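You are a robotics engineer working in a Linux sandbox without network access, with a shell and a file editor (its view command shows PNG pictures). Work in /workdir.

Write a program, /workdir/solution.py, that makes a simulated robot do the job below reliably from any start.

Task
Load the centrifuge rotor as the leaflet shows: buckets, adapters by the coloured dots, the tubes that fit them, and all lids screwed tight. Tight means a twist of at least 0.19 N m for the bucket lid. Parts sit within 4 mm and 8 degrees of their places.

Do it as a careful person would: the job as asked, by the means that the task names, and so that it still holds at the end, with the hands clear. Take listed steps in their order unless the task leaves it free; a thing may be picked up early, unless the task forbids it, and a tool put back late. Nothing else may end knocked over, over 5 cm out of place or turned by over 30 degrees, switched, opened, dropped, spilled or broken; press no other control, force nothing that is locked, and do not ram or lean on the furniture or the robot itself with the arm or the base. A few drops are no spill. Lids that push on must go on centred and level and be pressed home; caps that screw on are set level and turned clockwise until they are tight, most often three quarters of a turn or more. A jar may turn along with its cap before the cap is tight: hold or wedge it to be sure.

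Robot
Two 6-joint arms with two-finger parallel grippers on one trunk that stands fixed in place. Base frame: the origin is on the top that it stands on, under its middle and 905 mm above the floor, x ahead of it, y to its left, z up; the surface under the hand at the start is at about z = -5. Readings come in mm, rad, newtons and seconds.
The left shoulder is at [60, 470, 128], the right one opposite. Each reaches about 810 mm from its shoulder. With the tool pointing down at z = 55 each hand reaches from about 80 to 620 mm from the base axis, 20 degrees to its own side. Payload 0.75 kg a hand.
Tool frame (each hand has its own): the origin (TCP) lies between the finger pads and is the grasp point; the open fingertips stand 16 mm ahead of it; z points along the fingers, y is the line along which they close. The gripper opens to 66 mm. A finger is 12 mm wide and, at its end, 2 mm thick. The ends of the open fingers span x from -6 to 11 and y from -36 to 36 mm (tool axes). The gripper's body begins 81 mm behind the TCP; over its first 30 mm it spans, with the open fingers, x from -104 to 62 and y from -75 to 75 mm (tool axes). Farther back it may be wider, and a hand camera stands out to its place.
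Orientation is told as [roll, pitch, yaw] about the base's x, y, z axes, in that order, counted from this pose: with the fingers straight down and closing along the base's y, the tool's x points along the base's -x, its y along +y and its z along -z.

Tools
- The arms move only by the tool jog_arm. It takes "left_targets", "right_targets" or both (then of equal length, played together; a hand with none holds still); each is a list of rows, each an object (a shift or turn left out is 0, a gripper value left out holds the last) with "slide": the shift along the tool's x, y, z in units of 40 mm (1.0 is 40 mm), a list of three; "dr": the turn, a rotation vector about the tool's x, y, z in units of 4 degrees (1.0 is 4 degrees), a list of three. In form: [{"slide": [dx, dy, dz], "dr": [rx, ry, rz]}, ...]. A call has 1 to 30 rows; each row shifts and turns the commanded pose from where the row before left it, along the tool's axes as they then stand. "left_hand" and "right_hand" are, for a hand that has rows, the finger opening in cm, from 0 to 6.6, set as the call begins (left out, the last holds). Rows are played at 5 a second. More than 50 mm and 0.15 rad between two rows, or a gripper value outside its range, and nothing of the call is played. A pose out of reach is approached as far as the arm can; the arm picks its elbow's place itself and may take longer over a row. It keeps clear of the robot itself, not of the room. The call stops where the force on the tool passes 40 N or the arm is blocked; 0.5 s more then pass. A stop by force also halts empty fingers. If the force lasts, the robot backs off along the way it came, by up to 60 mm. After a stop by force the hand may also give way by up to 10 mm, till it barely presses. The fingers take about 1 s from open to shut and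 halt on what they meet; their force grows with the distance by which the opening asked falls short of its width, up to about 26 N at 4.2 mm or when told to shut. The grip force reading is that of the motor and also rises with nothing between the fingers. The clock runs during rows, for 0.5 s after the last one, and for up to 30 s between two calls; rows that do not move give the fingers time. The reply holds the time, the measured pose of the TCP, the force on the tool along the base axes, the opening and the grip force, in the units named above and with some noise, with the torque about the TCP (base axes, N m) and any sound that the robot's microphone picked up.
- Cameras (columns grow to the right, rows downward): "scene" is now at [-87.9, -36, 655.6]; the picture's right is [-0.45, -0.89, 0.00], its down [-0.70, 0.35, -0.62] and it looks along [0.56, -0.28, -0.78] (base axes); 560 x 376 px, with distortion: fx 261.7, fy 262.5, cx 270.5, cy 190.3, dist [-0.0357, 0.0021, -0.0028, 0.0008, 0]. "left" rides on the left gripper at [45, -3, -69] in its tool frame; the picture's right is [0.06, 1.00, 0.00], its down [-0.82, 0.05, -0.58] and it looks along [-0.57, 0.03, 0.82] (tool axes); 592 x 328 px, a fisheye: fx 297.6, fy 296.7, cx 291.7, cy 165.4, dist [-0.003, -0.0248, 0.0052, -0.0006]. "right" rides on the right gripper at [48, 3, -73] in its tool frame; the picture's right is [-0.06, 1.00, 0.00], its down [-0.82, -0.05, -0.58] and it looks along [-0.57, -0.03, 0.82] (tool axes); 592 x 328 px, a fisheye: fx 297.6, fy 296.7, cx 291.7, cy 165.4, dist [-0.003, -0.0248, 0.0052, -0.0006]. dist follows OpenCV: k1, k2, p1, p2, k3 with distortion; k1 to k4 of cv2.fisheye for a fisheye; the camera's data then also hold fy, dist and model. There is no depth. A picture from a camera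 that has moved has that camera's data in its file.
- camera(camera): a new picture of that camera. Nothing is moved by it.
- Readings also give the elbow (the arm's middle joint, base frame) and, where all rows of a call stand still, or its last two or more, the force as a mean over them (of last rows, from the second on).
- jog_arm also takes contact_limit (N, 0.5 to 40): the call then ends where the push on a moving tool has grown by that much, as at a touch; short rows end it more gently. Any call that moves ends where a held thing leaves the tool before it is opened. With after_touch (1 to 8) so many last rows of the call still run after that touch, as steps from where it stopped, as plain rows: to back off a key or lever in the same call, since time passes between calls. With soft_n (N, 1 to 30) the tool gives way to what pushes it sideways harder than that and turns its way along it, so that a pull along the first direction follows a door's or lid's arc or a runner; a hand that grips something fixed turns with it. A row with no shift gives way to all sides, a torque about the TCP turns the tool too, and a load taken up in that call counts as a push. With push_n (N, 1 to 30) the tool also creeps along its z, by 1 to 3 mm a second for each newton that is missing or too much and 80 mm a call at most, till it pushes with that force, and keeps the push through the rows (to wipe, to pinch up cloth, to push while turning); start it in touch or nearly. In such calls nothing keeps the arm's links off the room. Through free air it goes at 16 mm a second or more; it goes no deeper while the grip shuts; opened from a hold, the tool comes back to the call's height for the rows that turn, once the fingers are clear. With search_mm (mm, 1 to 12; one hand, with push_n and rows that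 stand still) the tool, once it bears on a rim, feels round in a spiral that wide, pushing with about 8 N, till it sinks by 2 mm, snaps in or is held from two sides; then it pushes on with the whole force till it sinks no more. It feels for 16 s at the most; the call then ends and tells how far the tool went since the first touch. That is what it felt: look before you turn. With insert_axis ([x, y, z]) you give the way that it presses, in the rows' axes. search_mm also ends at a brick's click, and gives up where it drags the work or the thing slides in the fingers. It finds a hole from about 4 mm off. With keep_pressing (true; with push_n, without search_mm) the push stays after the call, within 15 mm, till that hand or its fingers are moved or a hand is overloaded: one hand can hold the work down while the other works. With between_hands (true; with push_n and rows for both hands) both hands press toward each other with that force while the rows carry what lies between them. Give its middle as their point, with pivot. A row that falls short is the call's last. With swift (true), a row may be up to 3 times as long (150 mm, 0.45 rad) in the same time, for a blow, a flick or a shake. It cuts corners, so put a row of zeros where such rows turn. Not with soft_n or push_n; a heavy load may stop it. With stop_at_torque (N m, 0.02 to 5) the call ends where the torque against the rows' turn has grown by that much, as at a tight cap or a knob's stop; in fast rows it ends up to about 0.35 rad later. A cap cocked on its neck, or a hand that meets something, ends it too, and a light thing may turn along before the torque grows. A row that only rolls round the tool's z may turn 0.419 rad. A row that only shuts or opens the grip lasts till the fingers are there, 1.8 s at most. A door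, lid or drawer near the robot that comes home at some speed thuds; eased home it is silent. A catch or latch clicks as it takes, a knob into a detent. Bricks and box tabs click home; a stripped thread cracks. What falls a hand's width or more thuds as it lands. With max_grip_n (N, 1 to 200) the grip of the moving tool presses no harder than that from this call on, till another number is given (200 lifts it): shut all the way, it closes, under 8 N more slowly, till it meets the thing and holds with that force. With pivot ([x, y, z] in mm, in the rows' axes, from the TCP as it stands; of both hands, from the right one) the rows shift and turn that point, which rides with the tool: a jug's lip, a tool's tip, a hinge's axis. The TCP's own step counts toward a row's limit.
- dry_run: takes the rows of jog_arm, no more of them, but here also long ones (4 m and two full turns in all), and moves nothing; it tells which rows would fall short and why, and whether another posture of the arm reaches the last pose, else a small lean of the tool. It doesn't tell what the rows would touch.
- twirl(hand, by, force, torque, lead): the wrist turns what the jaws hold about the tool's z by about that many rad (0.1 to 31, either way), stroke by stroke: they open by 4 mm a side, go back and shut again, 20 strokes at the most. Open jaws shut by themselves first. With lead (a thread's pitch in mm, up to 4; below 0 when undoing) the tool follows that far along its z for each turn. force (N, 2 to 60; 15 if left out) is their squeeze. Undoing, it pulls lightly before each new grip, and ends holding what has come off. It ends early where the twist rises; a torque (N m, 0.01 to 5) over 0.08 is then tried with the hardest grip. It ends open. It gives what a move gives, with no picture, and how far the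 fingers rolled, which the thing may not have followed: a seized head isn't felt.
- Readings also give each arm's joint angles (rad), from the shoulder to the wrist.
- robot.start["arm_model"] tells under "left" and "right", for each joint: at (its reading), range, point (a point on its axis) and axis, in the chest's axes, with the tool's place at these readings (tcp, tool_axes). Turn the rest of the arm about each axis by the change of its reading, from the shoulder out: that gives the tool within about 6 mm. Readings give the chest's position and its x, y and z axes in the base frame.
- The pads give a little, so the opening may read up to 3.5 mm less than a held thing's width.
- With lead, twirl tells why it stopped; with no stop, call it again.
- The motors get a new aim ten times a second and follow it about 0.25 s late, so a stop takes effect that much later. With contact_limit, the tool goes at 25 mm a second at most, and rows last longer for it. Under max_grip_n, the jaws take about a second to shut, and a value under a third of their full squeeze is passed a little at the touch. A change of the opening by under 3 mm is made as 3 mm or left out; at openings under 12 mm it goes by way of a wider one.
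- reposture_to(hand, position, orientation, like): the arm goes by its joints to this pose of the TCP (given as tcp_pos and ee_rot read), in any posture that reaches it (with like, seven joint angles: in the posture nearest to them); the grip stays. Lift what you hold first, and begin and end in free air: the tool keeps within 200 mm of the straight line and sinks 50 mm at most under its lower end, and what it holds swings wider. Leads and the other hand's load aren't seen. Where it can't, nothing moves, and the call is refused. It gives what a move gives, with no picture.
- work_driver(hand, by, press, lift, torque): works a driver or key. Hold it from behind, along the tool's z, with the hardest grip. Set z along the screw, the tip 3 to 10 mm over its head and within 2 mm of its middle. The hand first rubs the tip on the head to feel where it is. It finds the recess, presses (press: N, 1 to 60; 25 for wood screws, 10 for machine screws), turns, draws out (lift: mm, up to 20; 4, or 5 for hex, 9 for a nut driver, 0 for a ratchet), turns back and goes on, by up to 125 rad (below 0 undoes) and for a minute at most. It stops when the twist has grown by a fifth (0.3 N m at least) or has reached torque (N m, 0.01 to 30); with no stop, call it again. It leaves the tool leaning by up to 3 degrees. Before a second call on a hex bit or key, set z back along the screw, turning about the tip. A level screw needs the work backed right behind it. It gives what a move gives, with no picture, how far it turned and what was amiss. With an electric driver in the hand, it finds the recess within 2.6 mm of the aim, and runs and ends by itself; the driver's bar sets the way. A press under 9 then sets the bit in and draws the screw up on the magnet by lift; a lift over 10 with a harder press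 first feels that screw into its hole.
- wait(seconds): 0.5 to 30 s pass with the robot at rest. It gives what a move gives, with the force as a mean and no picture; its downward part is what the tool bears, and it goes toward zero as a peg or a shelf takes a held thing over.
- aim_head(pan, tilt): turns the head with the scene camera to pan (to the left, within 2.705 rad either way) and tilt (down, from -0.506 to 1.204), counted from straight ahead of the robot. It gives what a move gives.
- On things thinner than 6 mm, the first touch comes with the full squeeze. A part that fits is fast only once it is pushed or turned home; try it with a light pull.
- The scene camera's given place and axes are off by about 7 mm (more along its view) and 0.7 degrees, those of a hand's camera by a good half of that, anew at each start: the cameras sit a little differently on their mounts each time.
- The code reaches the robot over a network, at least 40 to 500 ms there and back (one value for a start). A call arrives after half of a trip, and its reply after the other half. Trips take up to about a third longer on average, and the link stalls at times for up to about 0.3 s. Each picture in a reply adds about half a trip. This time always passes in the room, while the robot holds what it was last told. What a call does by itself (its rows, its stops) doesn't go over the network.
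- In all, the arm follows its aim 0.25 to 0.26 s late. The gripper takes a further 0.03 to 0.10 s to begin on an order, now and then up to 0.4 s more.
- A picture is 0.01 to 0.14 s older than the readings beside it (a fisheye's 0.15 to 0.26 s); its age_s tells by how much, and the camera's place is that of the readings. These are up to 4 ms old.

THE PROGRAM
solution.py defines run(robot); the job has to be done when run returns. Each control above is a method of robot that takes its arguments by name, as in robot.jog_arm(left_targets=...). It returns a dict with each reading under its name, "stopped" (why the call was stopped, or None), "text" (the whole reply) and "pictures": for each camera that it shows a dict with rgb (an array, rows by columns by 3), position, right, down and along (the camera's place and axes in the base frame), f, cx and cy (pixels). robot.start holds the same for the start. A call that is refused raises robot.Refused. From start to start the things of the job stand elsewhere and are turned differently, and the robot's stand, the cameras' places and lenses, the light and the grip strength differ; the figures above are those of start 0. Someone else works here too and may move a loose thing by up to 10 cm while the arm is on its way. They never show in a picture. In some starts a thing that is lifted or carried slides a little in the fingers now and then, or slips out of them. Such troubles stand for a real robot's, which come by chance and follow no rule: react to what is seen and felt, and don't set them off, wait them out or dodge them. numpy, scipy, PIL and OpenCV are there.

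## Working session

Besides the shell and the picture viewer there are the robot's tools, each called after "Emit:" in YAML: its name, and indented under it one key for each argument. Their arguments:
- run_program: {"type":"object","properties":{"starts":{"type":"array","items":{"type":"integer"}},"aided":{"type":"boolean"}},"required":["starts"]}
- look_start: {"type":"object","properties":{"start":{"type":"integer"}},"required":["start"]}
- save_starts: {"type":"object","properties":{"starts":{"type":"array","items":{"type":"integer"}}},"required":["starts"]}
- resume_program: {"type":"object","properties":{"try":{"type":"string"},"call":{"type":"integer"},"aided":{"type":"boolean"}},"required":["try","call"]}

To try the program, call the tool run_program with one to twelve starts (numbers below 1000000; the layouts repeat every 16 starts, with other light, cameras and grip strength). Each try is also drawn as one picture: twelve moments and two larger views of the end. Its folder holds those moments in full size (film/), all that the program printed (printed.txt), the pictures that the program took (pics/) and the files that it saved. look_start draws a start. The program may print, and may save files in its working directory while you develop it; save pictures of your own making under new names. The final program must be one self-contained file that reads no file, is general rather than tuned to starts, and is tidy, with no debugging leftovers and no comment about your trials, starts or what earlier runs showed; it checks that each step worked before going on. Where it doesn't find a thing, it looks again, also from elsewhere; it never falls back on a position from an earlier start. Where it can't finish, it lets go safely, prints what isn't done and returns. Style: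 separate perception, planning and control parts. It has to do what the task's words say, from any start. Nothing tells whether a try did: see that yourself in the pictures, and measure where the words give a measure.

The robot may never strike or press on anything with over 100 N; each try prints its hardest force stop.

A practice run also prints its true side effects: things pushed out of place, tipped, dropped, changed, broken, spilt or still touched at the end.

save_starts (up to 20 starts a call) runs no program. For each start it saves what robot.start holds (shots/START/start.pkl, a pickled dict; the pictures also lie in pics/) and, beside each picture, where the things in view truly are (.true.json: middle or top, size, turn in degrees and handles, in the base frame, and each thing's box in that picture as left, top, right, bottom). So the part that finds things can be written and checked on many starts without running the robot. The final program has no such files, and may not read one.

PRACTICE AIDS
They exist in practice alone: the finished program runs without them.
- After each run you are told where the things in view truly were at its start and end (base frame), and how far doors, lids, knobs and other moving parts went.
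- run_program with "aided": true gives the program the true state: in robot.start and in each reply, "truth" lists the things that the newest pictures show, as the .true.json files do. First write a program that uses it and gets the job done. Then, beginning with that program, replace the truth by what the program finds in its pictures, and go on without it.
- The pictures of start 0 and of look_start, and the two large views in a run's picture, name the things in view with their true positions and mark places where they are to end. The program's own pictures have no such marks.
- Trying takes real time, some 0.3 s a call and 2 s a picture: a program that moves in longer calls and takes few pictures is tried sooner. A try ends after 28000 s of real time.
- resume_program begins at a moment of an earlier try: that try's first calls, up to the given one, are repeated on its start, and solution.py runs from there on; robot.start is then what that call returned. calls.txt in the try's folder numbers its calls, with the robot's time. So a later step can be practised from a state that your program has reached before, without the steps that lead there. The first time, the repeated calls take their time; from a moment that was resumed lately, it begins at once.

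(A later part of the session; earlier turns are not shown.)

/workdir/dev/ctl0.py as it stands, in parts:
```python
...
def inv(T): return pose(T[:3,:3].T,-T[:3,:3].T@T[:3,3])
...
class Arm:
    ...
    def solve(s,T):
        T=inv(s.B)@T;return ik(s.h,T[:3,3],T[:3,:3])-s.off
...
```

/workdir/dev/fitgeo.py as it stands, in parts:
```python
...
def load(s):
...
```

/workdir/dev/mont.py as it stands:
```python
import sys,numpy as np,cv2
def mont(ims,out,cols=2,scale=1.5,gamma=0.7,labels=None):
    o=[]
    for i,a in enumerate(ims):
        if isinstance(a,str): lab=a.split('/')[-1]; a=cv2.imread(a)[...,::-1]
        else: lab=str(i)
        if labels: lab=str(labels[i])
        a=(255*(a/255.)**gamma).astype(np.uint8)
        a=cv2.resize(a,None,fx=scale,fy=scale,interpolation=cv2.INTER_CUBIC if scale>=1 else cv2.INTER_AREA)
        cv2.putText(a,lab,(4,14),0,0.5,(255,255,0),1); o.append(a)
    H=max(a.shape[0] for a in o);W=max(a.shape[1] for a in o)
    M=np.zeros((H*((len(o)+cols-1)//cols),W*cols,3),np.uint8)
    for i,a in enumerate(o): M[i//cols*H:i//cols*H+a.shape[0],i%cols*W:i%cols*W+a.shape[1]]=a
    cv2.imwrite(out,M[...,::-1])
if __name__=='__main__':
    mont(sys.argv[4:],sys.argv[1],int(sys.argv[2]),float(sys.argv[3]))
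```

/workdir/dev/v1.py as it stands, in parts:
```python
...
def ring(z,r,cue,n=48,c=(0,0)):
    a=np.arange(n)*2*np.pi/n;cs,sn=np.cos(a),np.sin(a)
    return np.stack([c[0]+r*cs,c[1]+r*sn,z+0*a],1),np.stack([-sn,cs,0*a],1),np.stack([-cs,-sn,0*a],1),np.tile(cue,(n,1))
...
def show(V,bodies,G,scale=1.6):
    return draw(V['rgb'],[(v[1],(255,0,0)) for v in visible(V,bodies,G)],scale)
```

View /workdir/tmp/a.png

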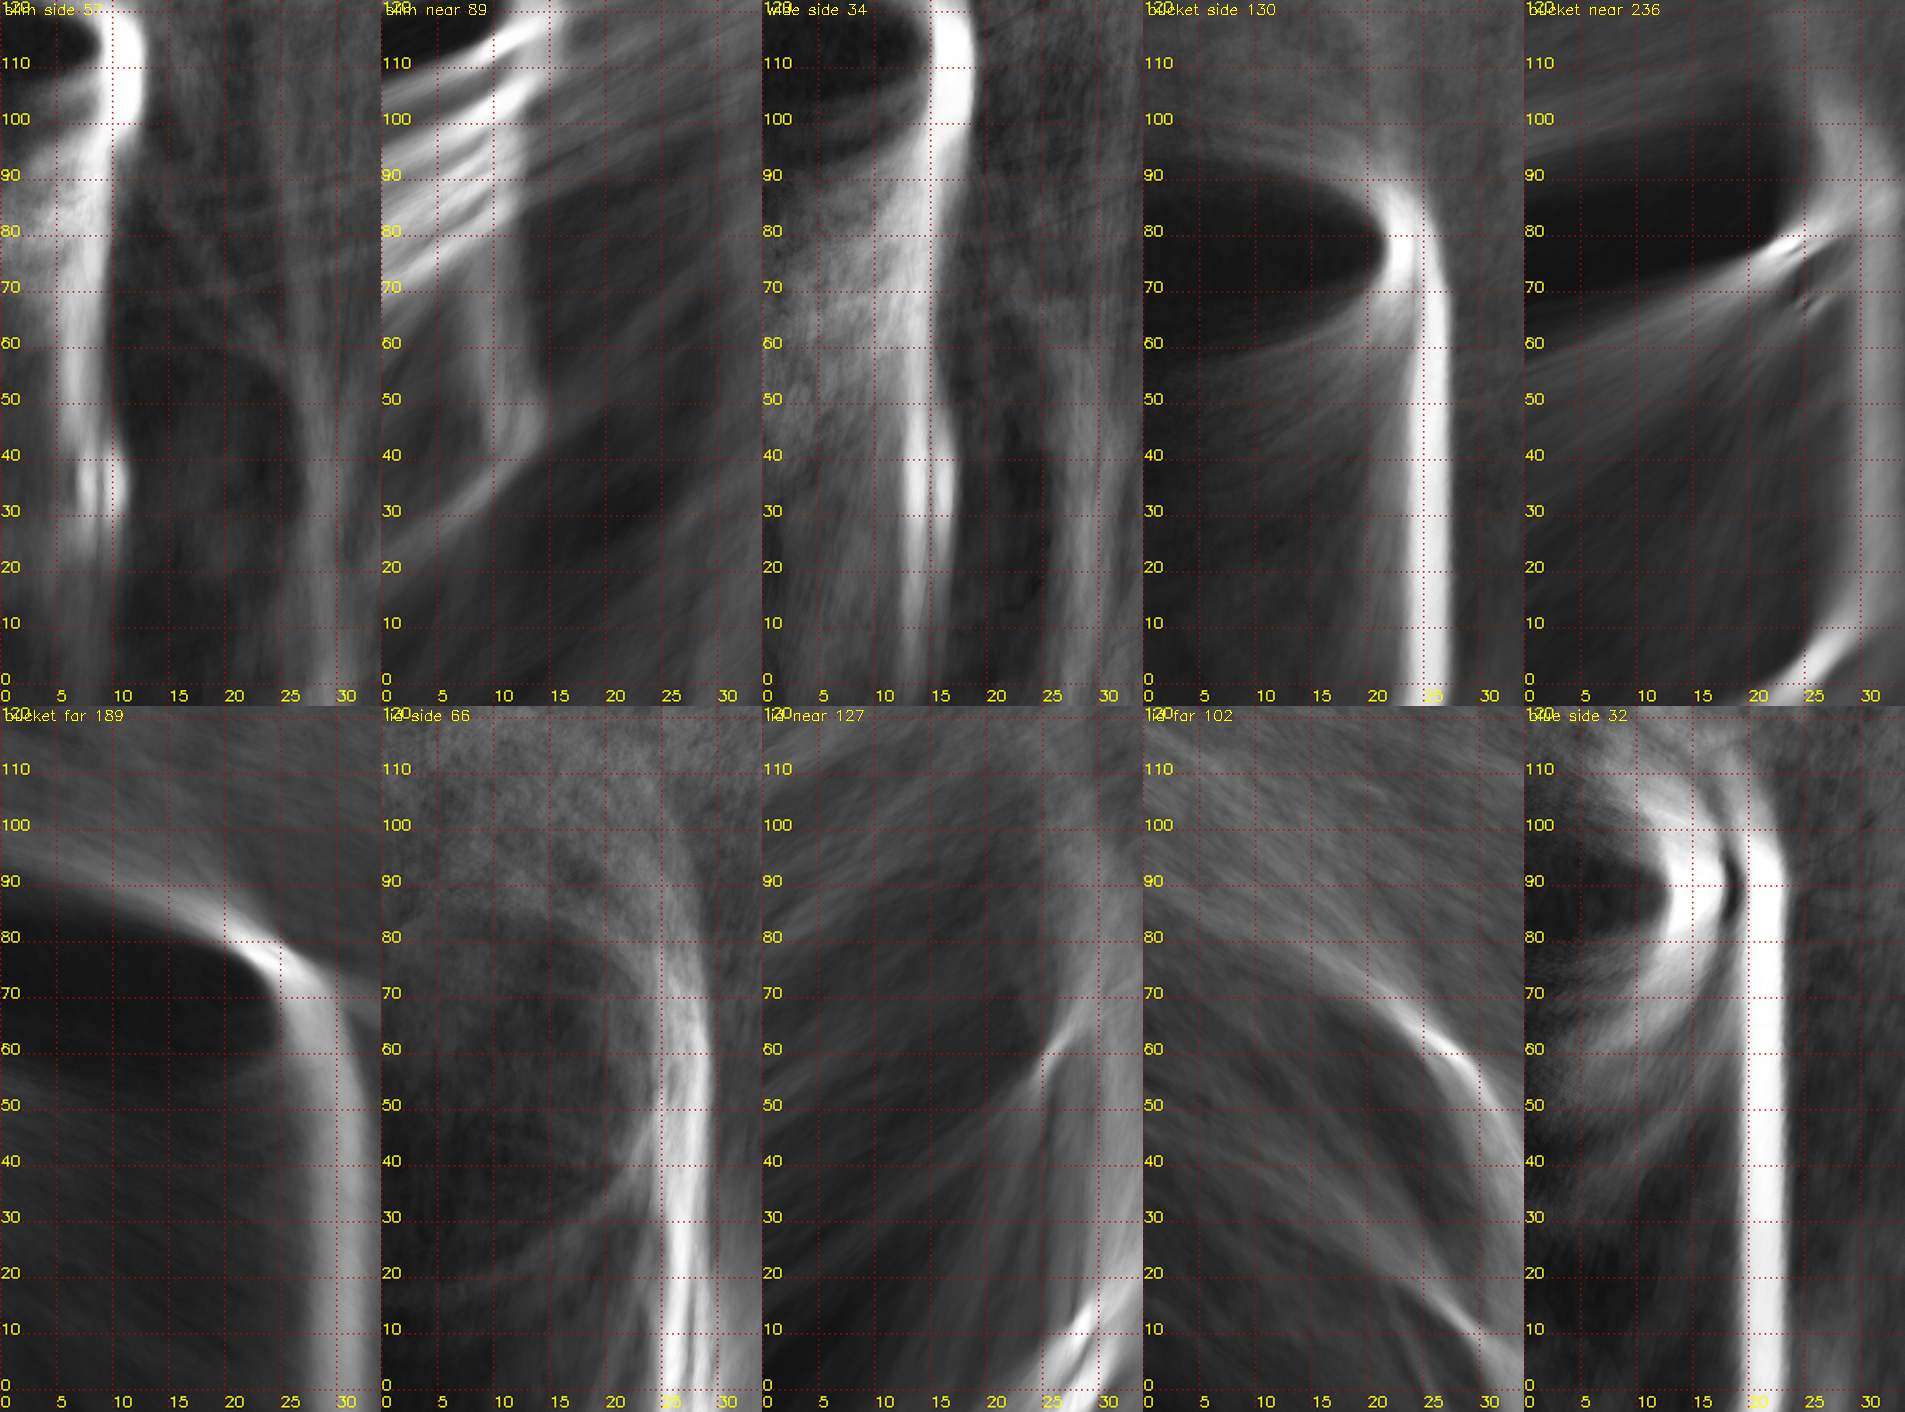

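```bash
mkdir -p /workdir/src && cd /workdir/src && cat > a_geometry.py <<'E'
"""Load a swing-out centrifuge rotor: buckets, adapters, tubes, then the lids, screwed tight.

Lengths are in mm and angles in rad; a pose is a 4x4 matrix. The world frame is the robot's
base frame with z = 0 on the tray. A part's own frame has its origin in the middle of its foot.
"""
from dataclasses import dataclass

import cv2
import numpy as np
from scipy.linalg import block_diag
from scipy.spatial.transform import Rotation

# ======================================================================================
# Geometry
# ======================================================================================

UP = np.array([0.0, 0.0, 1.0])
DOWN = np.diag([-1.0, 1.0, -1.0])


def norm(vector):
    return np.linalg.norm(vector, axis=-1)


def unit(vector):
    vector = np.asarray(vector, float)
    return vector / (norm(vector)[..., None] + 1e-12)


def wrap(angle):
    return (angle + np.pi) % (2 * np.pi) - np.pi


def bearing(vector):
    return np.arctan2(vector[1], vector[0])


def rot_x(angle):
    c, s = np.cos(angle), np.sin(angle)
    return np.array([[1, 0, 0], [0, c, -s], [0, s, c]])


def rot_y(angle):
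    c, s = np.cos(angle), np.sin(angle)
    return np.array([[c, 0, s], [0, 1, 0], [-s, 0, c]])


def rot_z(angle):
    c, s = np.cos(angle), np.sin(angle)
    return np.array([[c, -s, 0], [s, c, 0], [0, 0, 1]])


def make_pose(rotation=np.eye(3), position=(0, 0, 0)):
    pose = np.eye(4)
    pose[:3, :3], pose[:3, 3] = rotation, position
    return pose


def shift(x=0.0, y=0.0, z=0.0):
    return make_pose(position=(x, y, z))


def spin(angle):
    return make_pose(rot_z(angle))


def inverse(pose):
    return make_pose(pose[:3, :3].T, -pose[:3, :3].T @ pose[:3, 3])


def apply(pose, points):
    return np.asarray(points, float) @ pose[:3, :3].T + pose[:3, 3]


def nudged(pose, step):
    """The pose shifted by step[:3] and turned about its own origin by step[3:]."""
    turn = cv2.Rodrigues(np.asarray(step[3:], float))[0]
    return make_pose(turn @ pose[:3, :3], pose[:3, 3] + step[:3])


def offset(pose, reference):
    """The step that nudges the reference onto the pose."""
    turn = Rotation.from_matrix(pose[:3, :3] @ reference[:3, :3].T).as_rotvec()
    return np.r_[pose[:3, 3] - reference[:3, 3], turn]


def step_map(rotation, lever):
    """Maps a small step to what it is at the end of the lever, then turns it by the rotation."""
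    matrix = np.eye(6)
    matrix[:3, 3:] = np.cross(lever, np.eye(3))
    return np.kron(np.eye(2), rotation) @ matrix


def slant(pose, reference=np.eye(4)):
    """The angle between the z axes of two poses."""
    return np.arccos(np.clip(pose[:3, 2] @ reference[:3, 2], -1, 1))


def grid(*axes):
    return np.stack(np.meshgrid(*axes), -1).reshape(-1, len(axes))


# ======================================================================================
# The robot's arms
# ======================================================================================

UPPER_ARM = np.array([59.55, 0.0, 300.0])
FOREARM = 300.0
HAND_LENGTH = 199.7
FLANGE = np.array([[0.0, 0, 1], [0, 1, 0], [-1, 0, 0]])
JOINT_MIN = np.array([-3.0, -1.3, 0.42, -2.6, 0.2, -2.98])
JOINT_MAX = np.array([3.0, 1.19, 2.9, 2.6, 2.16, 2.98])
SHOULDERS = {"left": np.array([60.0, 470, 128]), "right": np.array([60.0, -470, 128])}
FULL_OPENING = 66.0
FINGER_OUTLINE = np.array([[-34, 9, -70], [-2, 0, 16], [9, 0, 16], [9, 2, 16], [16, 18, -20],
                           [20, 22, -22], [21, 40, -22], [23, 48, -32], [30, 60, -70]])


def forward(joints):
    """The tool's pose as seen from the shoulder."""
    upper = rot_z(joints[0]) @ rot_y(joints[1])
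    fore = upper @ rot_y(joints[2] - np.pi / 2)
    tool = fore @ rot_x(joints[3]) @ rot_y(joints[4]) @ rot_x(joints[5]) @ FLANGE
    return make_pose(tool, upper @ UPPER_ARM + fore[:, 0] * FOREARM + tool[:, 2] * HAND_LENGTH)


def backward(tool):
    """The joint angles for a tool pose; the elbow comes out straight if it is too far."""
    wrist = tool[:3, 3] - tool[:3, 2] * HAND_LENGTH
    upper, kink = norm(UPPER_ARM), np.arctan2(UPPER_ARM[0], UPPER_ARM[2])
    cosine = (wrist @ wrist - upper ** 2 - FOREARM ** 2) / (2 * upper * FOREARM)
    bend = np.arccos(np.clip(cosine, -1, 1))
    waist = bearing(wrist)
    shoulder = (np.arctan2(norm(wrist[:2]), wrist[2]) - kink
                - np.arctan2(FOREARM * np.sin(bend), upper + FOREARM * np.cos(bend)))
    fore = rot_z(waist) @ rot_y(shoulder + bend + kink - np.pi / 2)
    hand = fore.T @ tool[:3, :3] @ FLANGE.T
    return np.array([waist, shoulder, bend + kink, np.arctan2(hand[1, 0], -hand[2, 0]),
                     np.arccos(np.clip(hand[0, 0], -1, 1)), np.arctan2(hand[0, 1], hand[0, 2])])


E
cat > b_parts.py <<'E'
# ======================================================================================
# The parts
# ======================================================================================

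ANY, DARKER, LIGHTER = 0, -1, 1


@dataclass(frozen=True)
class Shape:
    """A round part. An edge's cue tells how the picture changes on crossing it inward."""
    colour: str
    barrels: tuple      # (bottom, top, radius); the first has the colour and is gripped
    rings: tuple        # round edges: (height, radius, cue)
    walls: tuple        # side outlines: (bottom, top, radius, cue)

    @property
    def height(self):
        return self.barrels[0][1]

    @property
    def radius(self):
        return self.barrels[0][2]


def adapter_shape(colour, bore):
    return Shape(colour, ((3, 90, 21.5),),
                 ((90, 21.5, ANY), (90, bore, DARKER), (2.6, 21.3, ANY)), ((4, 88, 21.5, ANY),))


def tube_shape(cap, body):
    return Shape("orange", ((104, 114.5, cap), (2, 104, body)),
                 ((114.5, cap, ANY), (104, cap, ANY)), ((15, 100, body, ANY),))


SHAPES = {
    "rotor": Shape("dark", ((2, 10.2, 99.7),), ((10.2, 99.7, ANY), (1.7, 99.7, DARKER)), ()),
    "bucket": Shape("dark", ((67, 78, 24.5), (3.1, 67, 25.6)),
                    ((78, 23.2, DARKER), (3.1, 25.6, ANY)), ((5, 64, 25.6, DARKER),)),
    "blue adapter": adapter_shape("blue", 15.4),
    "yellow adapter": adapter_shape("yellow", 9.1),
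    "wide tube": tube_shape(16.8, 13.8),
    "slim tube": tube_shape(10.8, 7.8),
    "lid": Shape("pale", ((11.4, 61.2, 27.2), (0, 11.4, 28.6)),
                 ((61.2, 27.2, ANY), (0, 28.6, DARKER), (11.4, 28.6, LIGHTER)),
                 ((14, 60, 27.2, ANY),)),
}
WANTED = {"rotor": 1, "blue adapter": 2, "yellow adapter": 2, "wide tube": 2, "slim tube": 2,
          "bucket": 4, "lid": 4}

PIN_HEIGHT, PIN_RADIUS, PIN_END = 45.7, 3.5, 35.6
HUB_HALF, HUB_TOP = 35.4, 67.3
DOT_PLACE, DOT_RADIUS = 24.0, 7.85
FORK_INNER, FORK_OUTER, FORK_END = 27.4, 36.6, 85.0
SLOT_PLACE = 68.0
RACK_FLOOR, RACK_TOP = 4.0, 40.0


def ring_edges(height, radius, cue, count, centre=(0, 0)):
    """Edge samples are rows of point, tangent, inward direction and cue."""
    angle = np.arange(count) * 2 * np.pi / count
    c, s, zero = np.cos(angle), np.sin(angle), np.zeros(count)
    return np.stack([centre[0] + radius * c, centre[1] + radius * s, zero + height,
                     -s, c, zero, -c, -s, zero, zero + cue], 1)


def line_edges(start, end, inward, cue, count):
    rest = np.r_[unit(np.subtract(end, start)), inward, cue]
    return np.hstack([np.linspace(start, end, count), np.tile(rest, (count, 1))])


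def wall_edges(bottom, top, radius, cue, eye, count):
    spread = np.arccos(min(radius / (norm(eye[:2]) + 1e-9), 1))
    sides = [rot_z(bearing(eye) + sign * spread)[:, 0] for sign in (1, -1)]
    return np.vstack([line_edges(side * radius + UP * bottom, side * radius + UP * top,
                                 -side, cue, count) for side in sides])


def moved_edges(pose, edges):
    turn = pose[:3, :3].T
    return np.hstack([apply(pose, edges[:, :3]), edges[:, 3:6] @ turn, edges[:, 6:9] @ turn,
                      edges[:, 9:]])


def pin_edges(eye):
    edges = []
    for sign in (1, -1):
        pin = make_pose(rot_x(sign * np.pi / 2), UP * PIN_HEIGHT)
        sides = wall_edges(28, PIN_END - 1, PIN_RADIUS, ANY, apply(inverse(pin), eye), 5)
        edges.append(moved_edges(pin, np.vstack([sides, ring_edges(PIN_END, PIN_RADIUS, ANY, 8)])))
    return np.vstack(edges)


def hub_edges():
    quarter = [ring_edges(HUB_TOP + 0.3, DOT_RADIUS, ANY, 16, (DOT_PLACE, 0)),
               line_edges((HUB_HALF, -23, HUB_TOP), (HUB_HALF, 23, HUB_TOP), (-1, 0, 0), LIGHTER, 9)]
    for y, inward in ((FORK_INNER, 1), (FORK_OUTER, -1), (-FORK_INNER, -1), (-FORK_OUTER, 1)):
        quarter.append(line_edges((41, y, HUB_TOP), (56, y, HUB_TOP), (0, inward, 0), LIGHTER, 4))
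    return np.vstack([moved_edges(spin(k * np.pi / 2), np.vstack(quarter)) for k in range(4)])


HUB_EDGES = hub_edges()
HUB_BOXES = [(30, HUB_TOP, -HUB_HALF, HUB_HALF, -HUB_HALF, HUB_HALF)] + [
    (42, HUB_TOP, *box) for band in ((FORK_INNER, FORK_OUTER), (-FORK_OUTER, -FORK_INNER))
    for box in ((-FORK_END, FORK_END, *band), (*band, -FORK_END, FORK_END))]


def edges_of(kind, eye):
    """All edge samples of a part as seen from the eye, both in the part's frame."""
    shape = SHAPES[kind]
    edges = [ring_edges(*ring, int(24 + 0.8 * ring[1])) for ring in shape.rings]
    edges += [wall_edges(*wall, eye, 12) for wall in shape.walls]
    if kind == "bucket":
        edges.append(pin_edges(eye))
    if kind == "rotor":
        edges.append(HUB_EDGES)
    return np.vstack(edges)


def hidden_by(kind, points, eye, margin):
    """Which of the points the part, swollen by the margin, hides from the eye."""
    ray = eye - points + 1e-9

    def slab(axis, low, high):
        ends = (np.array([[low - margin], [high + margin]]) - points[:, axis]) / ray[:, axis]
        return ends.min(0), ends.max(0)

    def disc(radius):
        a, b = (ray[:, :2] ** 2).sum(1), (ray[:, :2] * points[:, :2]).sum(1)
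        c = (points[:, :2] ** 2).sum(1) - (radius + margin) ** 2
        root = np.sqrt(np.maximum(b * b - a * c, 0))
        return (-b - root) / a, (-b + root) / a

    solids = [(slab(2, bottom, top), disc(radius)) for bottom, top, radius in SHAPES[kind].barrels]
    if kind == "rotor":
        solids += [(slab(2, *box[:2]), slab(0, *box[2:4]), slab(1, *box[4:])) for box in HUB_BOXES]
    hidden = np.zeros(len(points), bool)
    for spans in map(np.array, solids):
        hidden |= np.maximum(spans[:, 0].max(0), 0) < np.minimum(spans[:, 1].min(0), 1)
    return hidden


E
cat > c_perception.py <<'E'
# ======================================================================================
# Perception
# ======================================================================================


class Lens:
    """Maps points in a camera's frame to pixels."""

    def __init__(self, picture):
        self.focal = np.array([picture["f"], picture.get("fy", picture["f"])])
        self.centre = np.array([picture["cx"], picture["cy"]])
        self.terms = np.r_[picture.get("dist", ()), np.zeros(5)]
        self.fisheye = picture.get("model") == "fisheye"

    def project(self, points):
        k = self.terms
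        if self.fisheye:
            radius = np.hypot(points[..., 0], points[..., 1]) + 1e-9
            angle = np.arctan2(radius, points[..., 2])
            a2 = np.minimum(angle ** 2, 2.2)
            bent = angle * (1 + a2 * (k[0] + a2 * (k[1] + a2 * (k[2] + a2 * k[3]))))
            flat = points[..., :2] * (bent / radius)[..., None]
        else:
            depth = np.maximum(points[..., 2], 1)
            x, y = points[..., 0] / depth, points[..., 1] / depth
            r2 = np.minimum(x * x + y * y, 4)
            gain = 1 + r2 * (k[0] + r2 * (k[1] + r2 * k[4]))
            flat = np.stack([x * gain + 2 * k[2] * x * y + k[3] * (r2 + 2 * x * x),
                             y * gain + 2 * k[3] * x * y + k[2] * (r2 + 2 * y * y)], -1)
        return flat * self.focal + self.centre


def sample(image, pixels):
    """The image's values at pixels given in an array of any shape."""
    shape = pixels.shape[:-1]
    table = pixels.reshape(-1, shape[-1], 2).astype(np.float32)
    values = cv2.remap(image, table, None, cv2.INTER_LINEAR, borderMode=cv2.BORDER_REPLICATE)
    return values.reshape(shape + image.shape[2:])


def ramp(value, low, high):
    return np.clip((value - low) / (high - low), 0, 1)


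def step_strength(step, cue):
    """How strongly colour steps agree with their edges' cues."""
    return np.where(cue == ANY, norm(step), cue * step.sum(-1) / np.sqrt(3))


@dataclass
class Outline:
    """Visible edge samples: points in the camera's frame, their pixels and inward normals."""
    points: np.ndarray
    pixels: np.ndarray
    normals: np.ndarray
    cues: np.ndarray


class View:
    """One picture, white-balanced, with the rig and the reading that it was taken at."""

    def __init__(self, picture, rig, reading, opening=None):
        self.lens, self.rig, self.reading = Lens(picture), rig, reading
        image = cv2.GaussianBlur(np.asarray(picture["rgb"], np.float32), (0, 0), 0.7)
        some = image[::4, ::4].reshape(-1, 3)
        white = np.median(some[some.sum(1) >= np.percentile(some.sum(1), 60)], 0)
        self.image = image * (140 / (white + 1))
        self.grain = np.percentile(norm(self.image[::4, 2::4] - self.image[::4, :-2:4]), 40) / 2
        rows, columns = np.indices(image.shape[:2])
        self.usable = np.zeros(image.shape[:2], np.uint8)
        self.usable[4:-4, 4:-4] = 1
        if self.lens.fisheye:
            radius = np.hypot(columns - self.lens.centre[0], rows - self.lens.centre[1])
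            self.usable[radius > image.shape[1] / 2] = 0
        if opening is not None:
            self._blank_fingers(opening)

    def _blank_fingers(self, opening):
        outline = np.vstack(np.linspace(FINGER_OUTLINE, np.roll(FINGER_OUTLINE, -1, 0), 8, axis=1))
        for side in (1, -1):
            finger = apply(inverse(self.rig.mount()), (outline + [0, opening / 2, 0]) * [1, side, 1])
            polygon = [np.round(self.lens.project(finger)).astype(np.int32)]
            cv2.fillPoly(self.usable, polygon, 0)
            cv2.polylines(self.usable, polygon, True, 0, 7)

    def likeness(self, colour):
        """How much each pixel looks like the named colour, from 0 to 1."""
        red, green, blue = np.log(self.image + 8).transpose(2, 0, 1)
        grey = self.image.mean(2)
        if colour == "yellow":
            return ramp(green - blue, 0.15, 0.7) * ramp(red - green, 0.5, 0.35)
        if colour == "orange":
            return ramp(red - green, 0.25, 0.55)
        if colour == "blue":
            return ramp(blue - red, 0.3, 0.8) * ramp(grey, 5, 15)
        plain = ramp(np.abs(blue - red), 0.7, 0.45)
        if colour == "dark":
            return ramp(grey, 100, 45) * np.maximum(plain, ramp(grey, 25, 15))
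        return ramp(self.image[..., 2] - self.image[..., 0], -6, 9) * ramp(grey, 55, 75) * plain

    def outline(self, kind, seen_at, others=(), edges=None):
        """The visible edges of a part; others are (kind, pose) pairs, all in the camera's frame."""
        eye = inverse(seen_at)[:3, 3]
        edges = edges_of(kind, eye) if edges is None else edges
        edges = moved_edges(seen_at, edges[~hidden_by(kind, edges[:, :3], eye, -0.3)])
        if len(edges):
            edges = edges[sample(self.usable, self.lens.project(edges[:, :3])) > 0]
        for other, pose in others if len(edges) else ():
            back = inverse(pose)
            edges = edges[~hidden_by(other, apply(back, edges[:, :3]), back[:3, 3], 1.0)]
        points = edges[:, :3]
        pixels = self.lens.project(points)
        normals = unit((self.lens.project(points + 0.1 * edges[:, 3:6]) - pixels)[:, ::-1] * [-1, 1])
        inward = self.lens.project(points + 0.1 * edges[:, 6:9]) - pixels
        normals *= np.where((inward * normals).sum(1) < 0, -1, 1)[:, None]
        return Outline(points, pixels, normals, edges[:, 9])

    def contrast(self, pixels, normals, cues, blur):
        """How well the picture bears out edges at these pixels, from 0 to 1 for each."""
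        image = np.sqrt(cv2.GaussianBlur(self.image, (0, 0), blur))
        step = sample(image, pixels + 1.5 * blur * normals) - sample(image, pixels - 1.5 * blur * normals)
        strength = np.maximum(step_strength(step, cues), 0)
        return strength / (strength + 1.5) * sample(self.usable, pixels)

    def align(self, outlines, origin, covariance):
        """The likely rigid motion about the origin that best lays the outlines on the picture."""
        points, normals, cues = (np.concatenate([getattr(o, name) for o in outlines])
                                 for name in ("points", "normals", "cues"))
        some = slice(None, None, len(points) // 160 + 1)
        values, vectors = np.linalg.eigh(covariance)
        root = vectors * np.sqrt(np.maximum(values, 0))
        random = np.random.default_rng(0)
        best = np.zeros((1, 6))
        for count, spread, blur in ((1500, 1.2, 3.0), (600, 0.35, 2.0), (400, 0.15, 1.3), (300, 0.07, 1.0)):
            draws = best[random.integers(len(best), size=count)] + spread * random.normal(size=(count, 6))
            draws = np.vstack([best, np.zeros(6), draws])
            steps = draws @ root.T
            turns = Rotation.from_rotvec(steps[:, 3:]).as_matrix().transpose(0, 2, 1)
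            moved = (points[some] - origin) @ turns + (origin + steps[:, None, :3])
            score = self.contrast(self.lens.project(moved), normals[some], cues[some], blur).mean(1)
            best = draws[np.argsort(0.002 * (draws ** 2).sum(1) - score)[:8]]
        return nudged(shift(*origin), root @ best[0]) @ shift(*-origin)

    def nearest_edges(self, outline, reach):
        """For each sample, the distance along its normal to an edge, and that edge's weight."""
        steps = np.arange(-reach - 1, reach + 1.01, 0.5)
        line = outline.pixels[:, None] + outline.normals[:, None] * steps[:, None]
        along = (outline.normals[:, ::-1] * [-1, 1])[:, None]
        profile = sum(sample(self.image, line + along * a) for a in (-1.5, -0.5, 0.5, 1.5)) / 4
        strength = step_strength((profile[:, 3:] - profile[:, :-3]) / 1.5, outline.cues[:, None])
        places = (steps[4:-1] + steps[1:-4]) / 2
        before, here, after = strength[:, :-2], strength[:, 1:-1], strength[:, 2:]
        peaks = np.where((here >= before) & (here > after), here * np.exp(-(places / reach) ** 2), 0)
        best = np.arange(len(peaks)), peaks.argmax(1)
        bend = np.minimum(before[best] - 2 * here[best] + after[best], -1e-9)
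        distance = places[best[1]] + 0.25 * np.clip((before[best] - after[best]) / bend, -1, 1)
        floor = 0.7 + 1.2 * self.grain
        return distance, ramp(here[best], floor, floor + 4) * (peaks[best] > 0)

    def evidence(self, outline, seen_at, reach):
        """What the edges say about a part's pose: information, pull and the share that matches."""
        distance, weight = self.nearest_edges(outline, reach)
        slope = np.stack([((self.lens.project(outline.points + 0.01 * axis) - outline.pixels)
                           * outline.normals).sum(1) / 0.01 for axis in np.eye(3)], 1)
        rows = np.hstack([slope, np.cross(outline.points - seen_at[:3, 3], slope)])
        weighted = rows * (weight / (1 + (3.5 * distance / reach) ** 2) / 0.7 ** 2)[:, None]
        information, pull = rows.T @ weighted, weighted.T @ distance
        middle = outline.points.mean(0)
        blur = block_diag(np.eye(3) * (0.1 + 0.001 * norm(middle)) ** 2
                          + np.outer(middle, middle) * 0.007 ** 2, np.eye(3) * 0.004 ** 2)
        to_origin = step_map(np.eye(3), seen_at[:3, 3] - middle)
        soften = np.linalg.inv(np.eye(6) + information @ to_origin @ blur @ to_origin.T)
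        return soften @ information, soften @ pull, np.mean(weight * (np.abs(distance) < 1.3))

    def silhouette_scores(self, kind, camera, feet, axes):
        """How well the part's colour fills its silhouette, for many places and axes at once."""
        bottom, top, radius = SHAPES[kind].barrels[0]
        bottom = bottom if kind.endswith("tube") else 0
        middles = feet + axes * (bottom + top) / 2
        to_eye = camera[:3, 3] - middles
        axes = axes * np.where((to_eye * axes).sum(1) < 0, -1, 1)[:, None]
        across = unit(np.cross(axes, to_eye))
        frames = np.stack([np.cross(across, axes), across, axes], 1)
        arc, wall = np.linspace(-1.3, 1.3, 7), np.linspace(-0.8, 0.8, 4)
        angle = np.r_[arc, arc + np.pi, np.full(4, 1.5), np.full(4, -1.5)]
        pattern = np.stack([np.cos(angle), np.sin(angle), np.r_[-np.ones(7), np.ones(7), wall, wall]], 1)
        band = np.maximum(1.3 * norm(to_eye) / self.lens.focal[0], 3.5)[:, None, None]
        likeness = self.likeness(SHAPES[kind].colour)

        def look(sizes):
            pixels = self.lens.project(apply(inverse(camera), middles[:, None] + (pattern * sizes) @ frames))
            return sample(likeness, pixels), sample(self.usable, pixels)

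        size = np.array([radius, radius, (top - bottom) / 2])
        (inner, _), (outer, usable), (core, _) = look(size - band), look(size + band), look(size / 2)
        return ((inner - outer) * usable).mean(1) * np.sqrt(core.mean(1))

    def pin_turn(self, seen_at, others):
        """The turn of a bucket about its axis that puts its pins where the picture shows them."""
        turns, scores = np.radians(np.arange(-90, 90, 3)), []
        for turn in turns:
            pose = seen_at @ spin(turn)
            pins = self.outline("bucket", pose, others, pin_edges(inverse(pose)[:3, 3]))
            distance, weight = self.nearest_edges(pins, 2.5) if len(pins.cues) else (0, 0)
            scores.append(np.sum(weight * np.exp(-np.square(distance) / 2) - 0.25))
        return turns[np.argmax(scores)]


class HeadRig:
    """The scene camera; its values are how far it truly sits from its given place."""
    DOUBT = np.array([7, 7, 12, 0.012, 0.012, 0.012])
    DRIFT = np.array([0.5, 0.5, 0.5, 0.001, 0.001, 0.001])

    def __init__(self):
        self.values = np.zeros(6)
        self.slots = None

    def camera(self, reading, change=0.0):
        return reading @ nudged(np.eye(4), self.values + change)


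class HandRig:
    """An arm with its camera; its values are the errors of joints, base, camera mount and tool."""
    DOUBT = np.repeat([0.012, 0.045, 6, 0.006, 3.5, 0.005, 0.5, 0.002], 3)
    DRIFT = np.repeat([1e-4, 2e-4, 0.05, 1e-4, 0.02, 2e-5, 0, 0], 3)
    SAG = slice(18, 24)

    def __init__(self, shoulder, given_mount):
        self.shoulder, self.given_mount = shoulder, given_mount
        self.values = np.zeros(24)
        self.slots = None

    def mount(self, change=0.0):
        return nudged(self.given_mount, (self.values + change)[12:18])

    def tool(self, joints, change=0.0):
        values = self.values + change
        base = nudged(shift(*self.shoulder), values[6:12])
        return nudged(base @ forward(joints + values[:6]), values[self.SAG])

    def camera(self, joints, change=0.0):
        return self.tool(joints, change) @ self.mount(change)

    def joints(self, tool):
        """The joint readings at which the tool truly has this pose."""
        base = nudged(shift(*self.shoulder), self.values[6:12])
        return backward(inverse(base) @ nudged(tool, -self.values[self.SAG])) - self.values[:6]

    def reaches(self, tool, spare=0.0):
        joints = self.joints(tool)
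        return bool(np.all(joints > JOINT_MIN + spare) and np.all(joints < JOINT_MAX - spare / 3))


class Thing:
    """A part on the bench, in the hand or in the rotor."""

    def __init__(self, kind, pose, slots):
        self.kind, self.shape, self.pose, self.slots = kind, SHAPES[kind], pose, slots
        self.held = False
        self.seated = False

    @property
    def top(self):
        return apply(self.pose, UP * self.shape.height)

    @property
    def middle(self):
        return apply(self.pose, UP * self.shape.height / 2)


class World:
    """Estimates the poses of the things and the errors of the rigs together (a Kalman filter)."""
    MATCH = 0.3

    def __init__(self, rigs):
        self.covariance = np.zeros((0, 0))
        self.things = []
        for rig in rigs:
            rig.slots = self._allot(rig.DOUBT)

    def _allot(self, doubt):
        first = len(self.covariance)
        self.covariance = block_diag(self.covariance, np.diag(np.square(doubt)))
        return np.arange(first, first + len(doubt))

    def _forget(self, slots, covariance):
        self.covariance[slots] = self.covariance[:, slots] = 0
        self.covariance[np.ix_(slots, slots)] = covariance

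    def of_kind(self, kind):
        return [thing for thing in self.things if thing.kind == kind]

    def add(self, kind, pose):
        thing = Thing(kind, pose, self._allot(np.ones(6)))
        self.things.append(thing)
        return thing

    def loosen(self, thing, doubt, frame=None):
        """Trust the thing's pose only to within the doubt, given along and about the frame's axes."""
        frame = shift(*thing.pose[:3, 3]) if frame is None else frame
        spread = step_map(frame[:3, :3], apply(inverse(frame), thing.pose[:3, 3])) * doubt
        self._forget(thing.slots, spread @ spread.T)

    def loosen_standing(self, thing, distance):
        lean = 0.015 if thing.kind.endswith("tube") else 0.001
        self.loosen(thing, [distance, distance, 0.3, lean, lean, 0.08])

    def _in_camera(self, view, change):
        """The things' poses in the camera's frame if the estimate were changed so."""
        back = inverse(view.rig.camera(view.reading, change[view.rig.slots]))
        riding = inverse(view.rig.camera(view.reading))
        return {thing: (riding if thing.held else back) @ nudged(thing.pose, change[thing.slots])
                for thing in self.things}

    @staticmethod
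    def _camera_slope(view, change):
        camera = view.rig.camera(view.reading, change)
        return camera, np.stack([offset(view.rig.camera(view.reading, change + 1e-5 * axis), camera) / 1e-5
                                 for axis in np.eye(len(change))], 1)

    @staticmethod
    def _in_front(thing, seen_at):
        """The other things that may hide some of this one."""
        def cone(body):
            middle = apply(seen_at[body], UP * body.shape.height / 2)
            size = np.hypot(body.shape.radius + 10, body.shape.height / 2)
            return unit(middle), np.arcsin(min(size / norm(middle), 1))

        axis, width = cone(thing)
        cones = {other: cone(other) for other in seen_at if other is not thing}
        return [(other.kind, seen_at[other]) for other, (towards, wide) in cones.items()
                if towards @ axis > np.cos(width + wide)]

    def _outlines(self, view, seen_at, things):
        outlines = {thing: view.outline(thing.kind, seen_at[thing], self._in_front(thing, seen_at))
                    for thing in things}
        return {thing: outline for thing, outline in outlines.items() if len(outline.cues) >= 20}

    def _first_guess(self, view, sought):
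        """Lay the outlines roughly on the picture where the estimate is too unsure to follow edges."""
        rig = view.rig
        seen_at = self._in_camera(view, np.zeros(len(self.covariance)))
        camera, slope = self._camera_slope(view, 0 * rig.values)
        into_camera = step_map(camera[:3, :3].T, np.zeros(3))
        slope = into_camera @ slope
        doubt = slope @ self.covariance[np.ix_(rig.slots, rig.slots)] @ slope.T
        if np.trace(doubt[3:, 3:]) > 0.012 ** 2 or np.trace(doubt[:3, :3]) > 3.0 ** 2:
            outlines = self._outlines(view, seen_at, [t for t in self.things if not t.held])
            if outlines:
                motion = view.align(outlines.values(), np.zeros(3), doubt)
                seen_at = {thing: pose if thing.held else motion @ pose for thing, pose in seen_at.items()}
        for thing, outline in self._outlines(view, seen_at, sought).items():
            doubt = into_camera @ self.covariance[np.ix_(thing.slots, thing.slots)] @ into_camera.T
            seen_at[thing] = view.align([outline], seen_at[thing][:3, 3], doubt) @ seen_at[thing]
        return seen_at

    def _weigh(self, view, evidence, seen_at, change):
        """One Gauss-Newton step on the estimate's change; also gives the covariance after it."""
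        rig, size = view.rig, len(change)
        camera, slope = self._camera_slope(view, change[rig.slots])
        expected = self._in_camera(view, change)
        information, pull = np.zeros((size, size)), np.zeros(size)
        for thing, (weight, towards, _) in evidence.items():
            by_rig = -step_map(camera[:3, :3].T, camera[:3, :3] @ expected[thing][:3, 3]) @ slope
            rows = np.hstack([by_rig * (not thing.held), step_map(camera[:3, :3].T, np.zeros(3))])
            slots = np.r_[rig.slots, thing.slots]
            miss = offset(expected[thing], seen_at[thing]) - rows @ change[slots]
            information[np.ix_(slots, slots)] += rows.T @ weight @ rows
            pull[slots] += rows.T @ (towards - weight @ miss)
        after = np.linalg.solve(np.eye(size) + self.covariance @ information, self.covariance)
        return after @ pull, (after + after.T) / 2

    def observe(self, view, sought=()):
        """Correct the estimate by one picture; tells how well each thing in view matches it."""
        rig = view.rig
        self.covariance[rig.slots, rig.slots] += rig.DRIFT ** 2
        if isinstance(rig, HandRig):
            before = rig.tool(view.reading)
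            rig.values[rig.SAG] = 0
            self._forget(rig.slots[rig.SAG], np.diag(rig.DOUBT[rig.SAG] ** 2))
            for thing in self.things:
                if thing.held:
                    thing.pose = rig.tool(view.reading) @ inverse(before) @ thing.pose
        seen_at = self._first_guess(view, sought)
        change, matches, things = np.zeros(len(self.covariance)), {}, self.things
        for reach, least in ((6, 0), (4, 0), (2.5, self.MATCH - 0.05), (2, self.MATCH)):
            evidence = {thing: view.evidence(outline, seen_at[thing], reach)
                        for thing, outline in self._outlines(view, seen_at, things).items()}
            matches.update({thing: found[2] for thing, found in evidence.items()})
            things = [thing for thing in evidence if matches[thing] >= least]
            for _ in range(2):
                change, after = self._weigh(view, {t: evidence[t] for t in things}, seen_at, change)
            seen_at = self._in_camera(view, change)
        if max(matches.values(), default=0) > self.MATCH + 0.1:
            self.covariance = after
            rig.values += change[rig.slots]
            for thing in self.things:
                thing.pose = rig.camera(view.reading) @ seen_at[thing]
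        return matches

    def aim_pins(self, view, bucket):
        seen_at = self._in_camera(view, np.zeros(len(self.covariance)))
        bucket.pose = bucket.pose @ spin(view.pin_turn(seen_at[bucket], self._in_front(bucket, seen_at)))

    def search(self, view, kind, spots):
        """The best place for one more standing part among the spots that no known thing takes up."""
        for other in self.things:
            room = other.shape.radius + SHAPES[kind].radius - 6
            spots = spots[norm(spots - other.middle[:2]) > room]
        feet = np.c_[spots, np.full(len(spots), RACK_FLOOR if kind.endswith("tube") else 0)]
        camera = view.rig.camera(view.reading)
        for finer in (grid(np.arange(-4, 5), np.arange(-4, 5), [0]), 0):
            scores = view.silhouette_scores(kind, camera, feet, np.tile(UP, (len(feet), 1)))
            feet = feet[scores.argmax()] + finer
        pose = shift(*feet)
        if kind == "rotor":
            return self._read_dots(view, camera, pose)
        return pose, scores.max()

    @staticmethod
    def _read_dots(view, camera, pose):
        """The rotor's pose with the blue dots on its x axis, and how clearly the dots show."""
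        tries = grid(np.arange(-10, 11, 2), np.arange(-10, 11, 2), np.radians(np.arange(-90, 90, 3)))
        dot = ring_edges(0, DOT_RADIUS * 0.6, ANY, 6)[:, :3]
        scores = 0
        for quarter, colour in enumerate(("blue", "yellow") * 2):
            angle = tries[:, 2] + quarter * np.pi / 2
            centres = np.c_[tries[:, 0] + DOT_PLACE * np.cos(angle), tries[:, 1] + DOT_PLACE * np.sin(angle),
                            np.full(len(tries), HUB_TOP)]
            pixels = view.lens.project(apply(inverse(camera) @ pose, centres[:, None] + dot))
            scores = scores + sample(view.likeness(colour), pixels).mean(1) / 4
        x, y, yaw = tries[np.argmax(scores)]
        return pose @ shift(x, y) @ spin(yaw), np.max(scores)


E
cat > ../dev/lib.py <<'E'
import glob,pickle,sys,time,json
for _f in sorted(glob.glob('/workdir/src/[a-z]_*.py')): exec(compile(open(_f).read(),_f,'exec'))
sys.path.insert(0,'/workdir/dev')
from mont import mont
np.set_printoptions(precision=2,suppress=True,linewidth=220)
def given(p):
    u,_,v=np.linalg.svd(np.array([p['right'],p['down'],p['along']]).T);return make_pose(u@v,p['position'])
def readtool(r,h): return make_pose(Rotation.from_euler('xyz',r[h+'_ee_rot']).as_matrix()@DOWN,r[h+'_tcp_pos'])
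def overlay(view,world,scale=1.6,gamma=.7):
    a=cv2.resize((255*(np.clip(view.image,0,255)/255.)**gamma).astype(np.uint8),None,fx=scale,fy=scale,interpolation=cv2.INTER_CUBIC)
    s=world._in_camera(view,np.zeros(len(world.covariance)))
    for t,o in world._outlines(view,s,world.things).items():
        for p in o.pixels: cv2.circle(a,tuple(np.round(((p+.5)*scale-.5)*16).astype(int).tolist()),10,(255,0,0),-1,cv2.LINE_AA,4)
    return a
def truth_of(s):
    T=json.load(open(glob.glob(f'/workdir/shots/{s}/pics/*scene*.true.json')[0]));return T if isinstance(T,list) else T.get('things',T)
NAME={'bucket':'rotor bucket','lid':'bucket lid','blue adapter':'tube adapter','yellow adapter':'tube adapter','wide tube':'wide culture tube','slim tube':'slim culture tube'}
E
cat > ../dev/t_survey.py <<'E'
exec(open('/workdir/dev/lib.py').read())
ims=[]
for s in [int(a) for a in sys.argv[1:]] or [0,1,2,3,4,5,6,7,8,10,11,12,13,14,15]:
    d=pickle.load(open(f'/workdir/shots/{s}/start.pkl','rb'));T=truth_of(s);t0=time.time()
    head=HeadRig();w=World([head]);p=d['pictures']['scene'];v=View(p,head,given(p));out=''
    for kind,n in WANTED.items():
        spots=grid(np.arange(180,500,8),np.arange(-480,480,8)) if kind=='rotor' else w.things[0].pose[:2,3]+grid(np.arange(-200,200,5),np.arange(-440,440,5))
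        out+=' | '+kind[:4]
        for i in range(n+1):
            P,sc=w.search(v,kind,spots);out+=' %.2f'%sc
            if i<n: t=w.add(kind,P);w.loosen_standing(t,20)
    t1=time.time();m=w.observe(v);t2=time.time()
    E=np.array([min((t.middle-x['centre'] for x in T if x['name']==NAME[t.kind]),key=norm) for t in w.things[1:]])
    print(s,out);print('    mean',E.mean(0),'max',norm(E-np.median(E,0)).max().round(1),'yaw',(np.degrees(bearing(w.things[0].pose[:,0]))+45-T[0]['yaw']).round(1),np.array([m.get(t,-1) for t in w.things]),'%.1f %.1f grain %.1f'%(t1-t0,t2-t1,v.grain))
    ims.append(overlay(v,w,2.5)[200:850,200:1150])
mont(ims[:4],'/workdir/tmp/a.png',2,1,1)
E
cd ..; python3 dev/t_survey.py
```

```text
0  | roto 0.55 0.00 | blue 0.73 0.71 0.37 | yell 0.96 0.90 0.35 | wide 0.87 0.54 0.21 | slim 0.61 0.47 0.42 | buck 0.58 0.57 0.53 0.41 0.38 | lid 0.29 0.24 0.25 0.22 0.17
    mean [  5.99 -44.19   0.96] max 625.7 yaw -0.2 [0.84 0.87 0.8  1.   1.   0.9  0.94 0.94 0.94 0.97 0.45 0.91 0.86 0.78 0.83 0.87 0.83] 1.7 0.2 grain 1.0
1  | roto 0.55 0.00 | blue 0.71 0.74 0.35 | yell 0.93 0.91 0.34 | wide 0.92 0.61 0.24 | slim 0.62 0.54 0.31 | buck 0.69 0.59 0.57 0.54 0.33 | lid 0.48 0.46 0.41 0.39 0.14
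    mean [4.64 3.45 5.71] max 5.8 yaw -0.1 [0.86 0.83 0.89 1.   1.   0.89 0.97 0.9  0.92 0.98 0.95 0.92 0.89 0.85 0.84 0.84 0.82] 1.7 0.2 grain 1.0
2  | roto 0.47 0.41 | blue 0.67 0.65 0.36 | yell 0.94 0.91 0.34 | wide 0.51 0.26 0.19 | slim 0.55 0.60 0.20 | buck 0.68 0.58 0.51 0.44 0.35 | lid 0.38 0.32 0.29 0.26 0.18
    mean [26.23 -4.81  5.71] max 302.7 yaw 0.5 [0.85 0.84 0.82 1.   1.   0.95 0.67 0.96 0.93 0.99 0.98 1.   0.92 0.85 0.82 0.9  0.33] 1.7 0.2 grain 0.9
3  | roto 0.64 0.00 | blue 0.70 0.65 0.38 | yell 0.93 0.85 0.36 | wide 0.91 0.59 0.21 | slim 0.65 0.44 0.42 | buck 0.58 0.56 0.54 0.53 0.49 | lid 0.49 0.46 0.42 0.36 0.16
    mean [-15.5  -35.88  -3.29] max 620.2 yaw 0.1 [0.8  0.85 0.89 0.97 1.   0.95 0.93 0.96 0.96 0.98 0.43 0.93 0.94 0.79 0.85 0.85 0.84] 1.6 0.2 grain 0.9
4  | roto 0.55 0.00 | blue 0.78 0.78 0.38 | yell 0.96 0.88 0.36 | wide 0.86 0.66 0.20 | slim 0.63 0.56 0.39 | buck 0.50 0.51 0.46 0.44 0.31 | lid 0.34 0.27 0.17 0.16 0.16
    mean [ 14.29 -35.88   0.96] max 566.5 yaw 0.2 [0.81 0.82 0.84 0.96 1.   0.88 0.93 0.9  0.94 0.83 0.95 0.98 0.95 0.84 0.85 0.79 0.4 ] 1.7 0.2 grain 0.9
5  | roto 0.36 0.00 | blue 0.71 0.70 0.32 | yell 0.95 0.86 0.31 | wide 0.92 0.76 0.25 | slim 0.85 0.81 0.38 | buck 0.56 0.52 0.46 0.41 0.29 | lid 0.34 0.28 0.25 0.25 0.17
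    mean [6.48 4.94 2.96] max 49.4 yaw 0.4 [0.87 0.82 0.8  1.   1.   0.87 0.93 0.89 0.87 0.88 0.89 0.95 0.84 0.83 0.79 0.87 0.19] 1.7 0.2 grain 1.4
6  | roto 0.48 0.00 | blue 0.73 0.71 0.30 | yell 0.96 0.85 0.26 | wide 0.96 0.96 0.28 | slim 0.97 0.97 0.15 | buck 0.57 0.53 0.50 0.49 0.28 | lid 0.46 0.48 0.25 0.24 0.22
    mean [2.38 2.4  3.96] max 58.7 yaw 0.4 [0.88 0.87 0.93 1.   0.99 0.9  0.84 0.87 0.85 0.93 0.91 0.86 0.91 0.76 0.77 0.84 0.22] 1.8 0.2 grain 1.7
7  | roto 0.45 0.00 | blue 0.78 0.73 0.38 | yell 0.93 0.90 0.34 | wide 0.86 0.55 0.18 | slim 0.52 0.42 0.34 | buck 0.69 0.60 0.61 0.49 0.51 | lid 0.49 0.45 0.45 0.37 0.18
    mean [ -6.33 -36.66   4.96] max 623.9 yaw 0.8 [0.86 0.83 0.74 1.   1.   0.92 0.97 0.95 0.94 0.99 1.   0.94 0.39 0.75 0.88 0.79 0.88] 1.7 0.2 grain 0.9
8  | roto 0.69 0.00 | blue 0.86 0.87 0.38 | yell 0.97 0.97 0.32 | wide 0.96 0.91 0.28 | slim 0.97 0.90 0.41 | buck 0.58 0.55 0.46 0.43 0.31 | lid 0.44 0.37 0.31 0.23 0.18
    mean [ 4.61 -1.68 -0.29] max 7.4 yaw 0.6 [0.87 0.81 0.91 1.   1.   0.91 0.91 0.89 0.83 0.99 0.96 0.92 0.95 0.8  0.88 0.82 0.85] 1.8 0.2 grain 1.1
10  | roto 0.63 0.00 | blue 0.83 0.82 0.29 | yell 0.94 0.96 0.25 | wide 0.99 0.99 0.30 | slim 0.99 0.99 0.07 | buck 0.55 0.50 0.53 0.44 0.30 | lid 0.49 0.46 0.28 0.23 0.23
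    mean [ 5.3   0.37 -1.04] max 58.2 yaw 0.5 [0.91 0.98 0.94 1.   1.   0.91 0.91 0.93 0.94 0.92 0.93 0.95 0.93 0.76 0.82 0.83 0.35] 1.7 0.2 grain 0.9
11  | roto 0.53 0.00 | blue 0.71 0.69 0.40 | yell 0.95 0.94 0.35 | wide 0.88 0.56 0.20 | slim 0.62 0.60 0.26 | buck 0.69 0.55 0.54 0.49 0.46 | lid 0.45 0.42 0.42 0.34 0.16
    mean [10.56 -0.81  4.96] max 9.7 yaw 0.6 [0.83 0.78 0.84 1.   1.   0.93 0.95 0.86 0.97 1.   0.95 0.99 0.94 0.79 0.88 0.84 0.85] 1.8 0.2 grain 0.8
12  | roto 0.71 0.00 | blue 0.62 0.59 0.34 | yell 0.92 0.87 0.34 | wide 0.82 0.52 0.19 | slim 0.61 0.56 0.18 | buck 0.67 0.60 0.50 0.49 0.44 | lid 0.44 0.37 0.23 0.24 0.17
    mean [ 3.71 -4.8  -0.29] max 6.5 yaw -0.7 [0.85 0.92 0.89 1.   1.   0.96 0.96 0.96 0.94 0.91 0.93 0.97 0.94 0.85 0.87 0.83 0.83] 1.7 0.2 grain 0.9
13  | roto 0.54 0.00 | blue 0.76 0.73 0.35 | yell 0.95 0.83 0.36 | wide 0.85 0.63 0.20 | slim 0.55 0.46 0.41 | buck 0.62 0.61 0.60 0.57 0.58 | lid 0.46 0.41 0.40 0.37 0.13
    mean [-10.65 -72.96   4.71] max 616.4 yaw 0.5 [0.81 0.81 0.88 0.96 1.   0.94 0.94 0.93 0.94 0.55 0.44 0.92 0.93 0.84 0.83 0.86 0.84] 1.7 0.2 grain 1.1
14  | roto 0.53 0.00 | blue 0.75 0.72 0.38 | yell 0.94 0.96 0.33 | wide 0.89 0.58 0.21 | slim 0.63 0.53 0.35 | buck 0.61 0.54 0.45 0.46 0.42 | lid 0.39 0.37 0.27 0.24 0.15
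    mean [ -0.36 -33.72  -3.04] max 622.9 yaw -0.3 [0.86 0.83 0.86 1.   1.   0.92 0.95 0.93 0.95 1.   0.92 0.4  0.99 0.77 0.82 0.86 0.88] 1.7 0.2 grain 0.8
15  | roto 0.84 0.00 | blue 0.71 0.77 0.34 | yell 0.97 0.94 0.33 | wide 0.91 0.57 0.22 | slim 0.74 0.70 0.37 | buck 0.60 0.56 0.46 0.45 0.27 | lid 0.34 0.30 0.26 0.27 0.20
    mean [0.08 1.46 5.71] max 6.8 yaw -0.0 [0.84 0.92 0.85 1.   1.   0.92 0.98 0.95 0.97 0.95 0.94 1.   0.93 0.89 0.86 0.81 0.84] 1.7 0.2 grain 1.0
```

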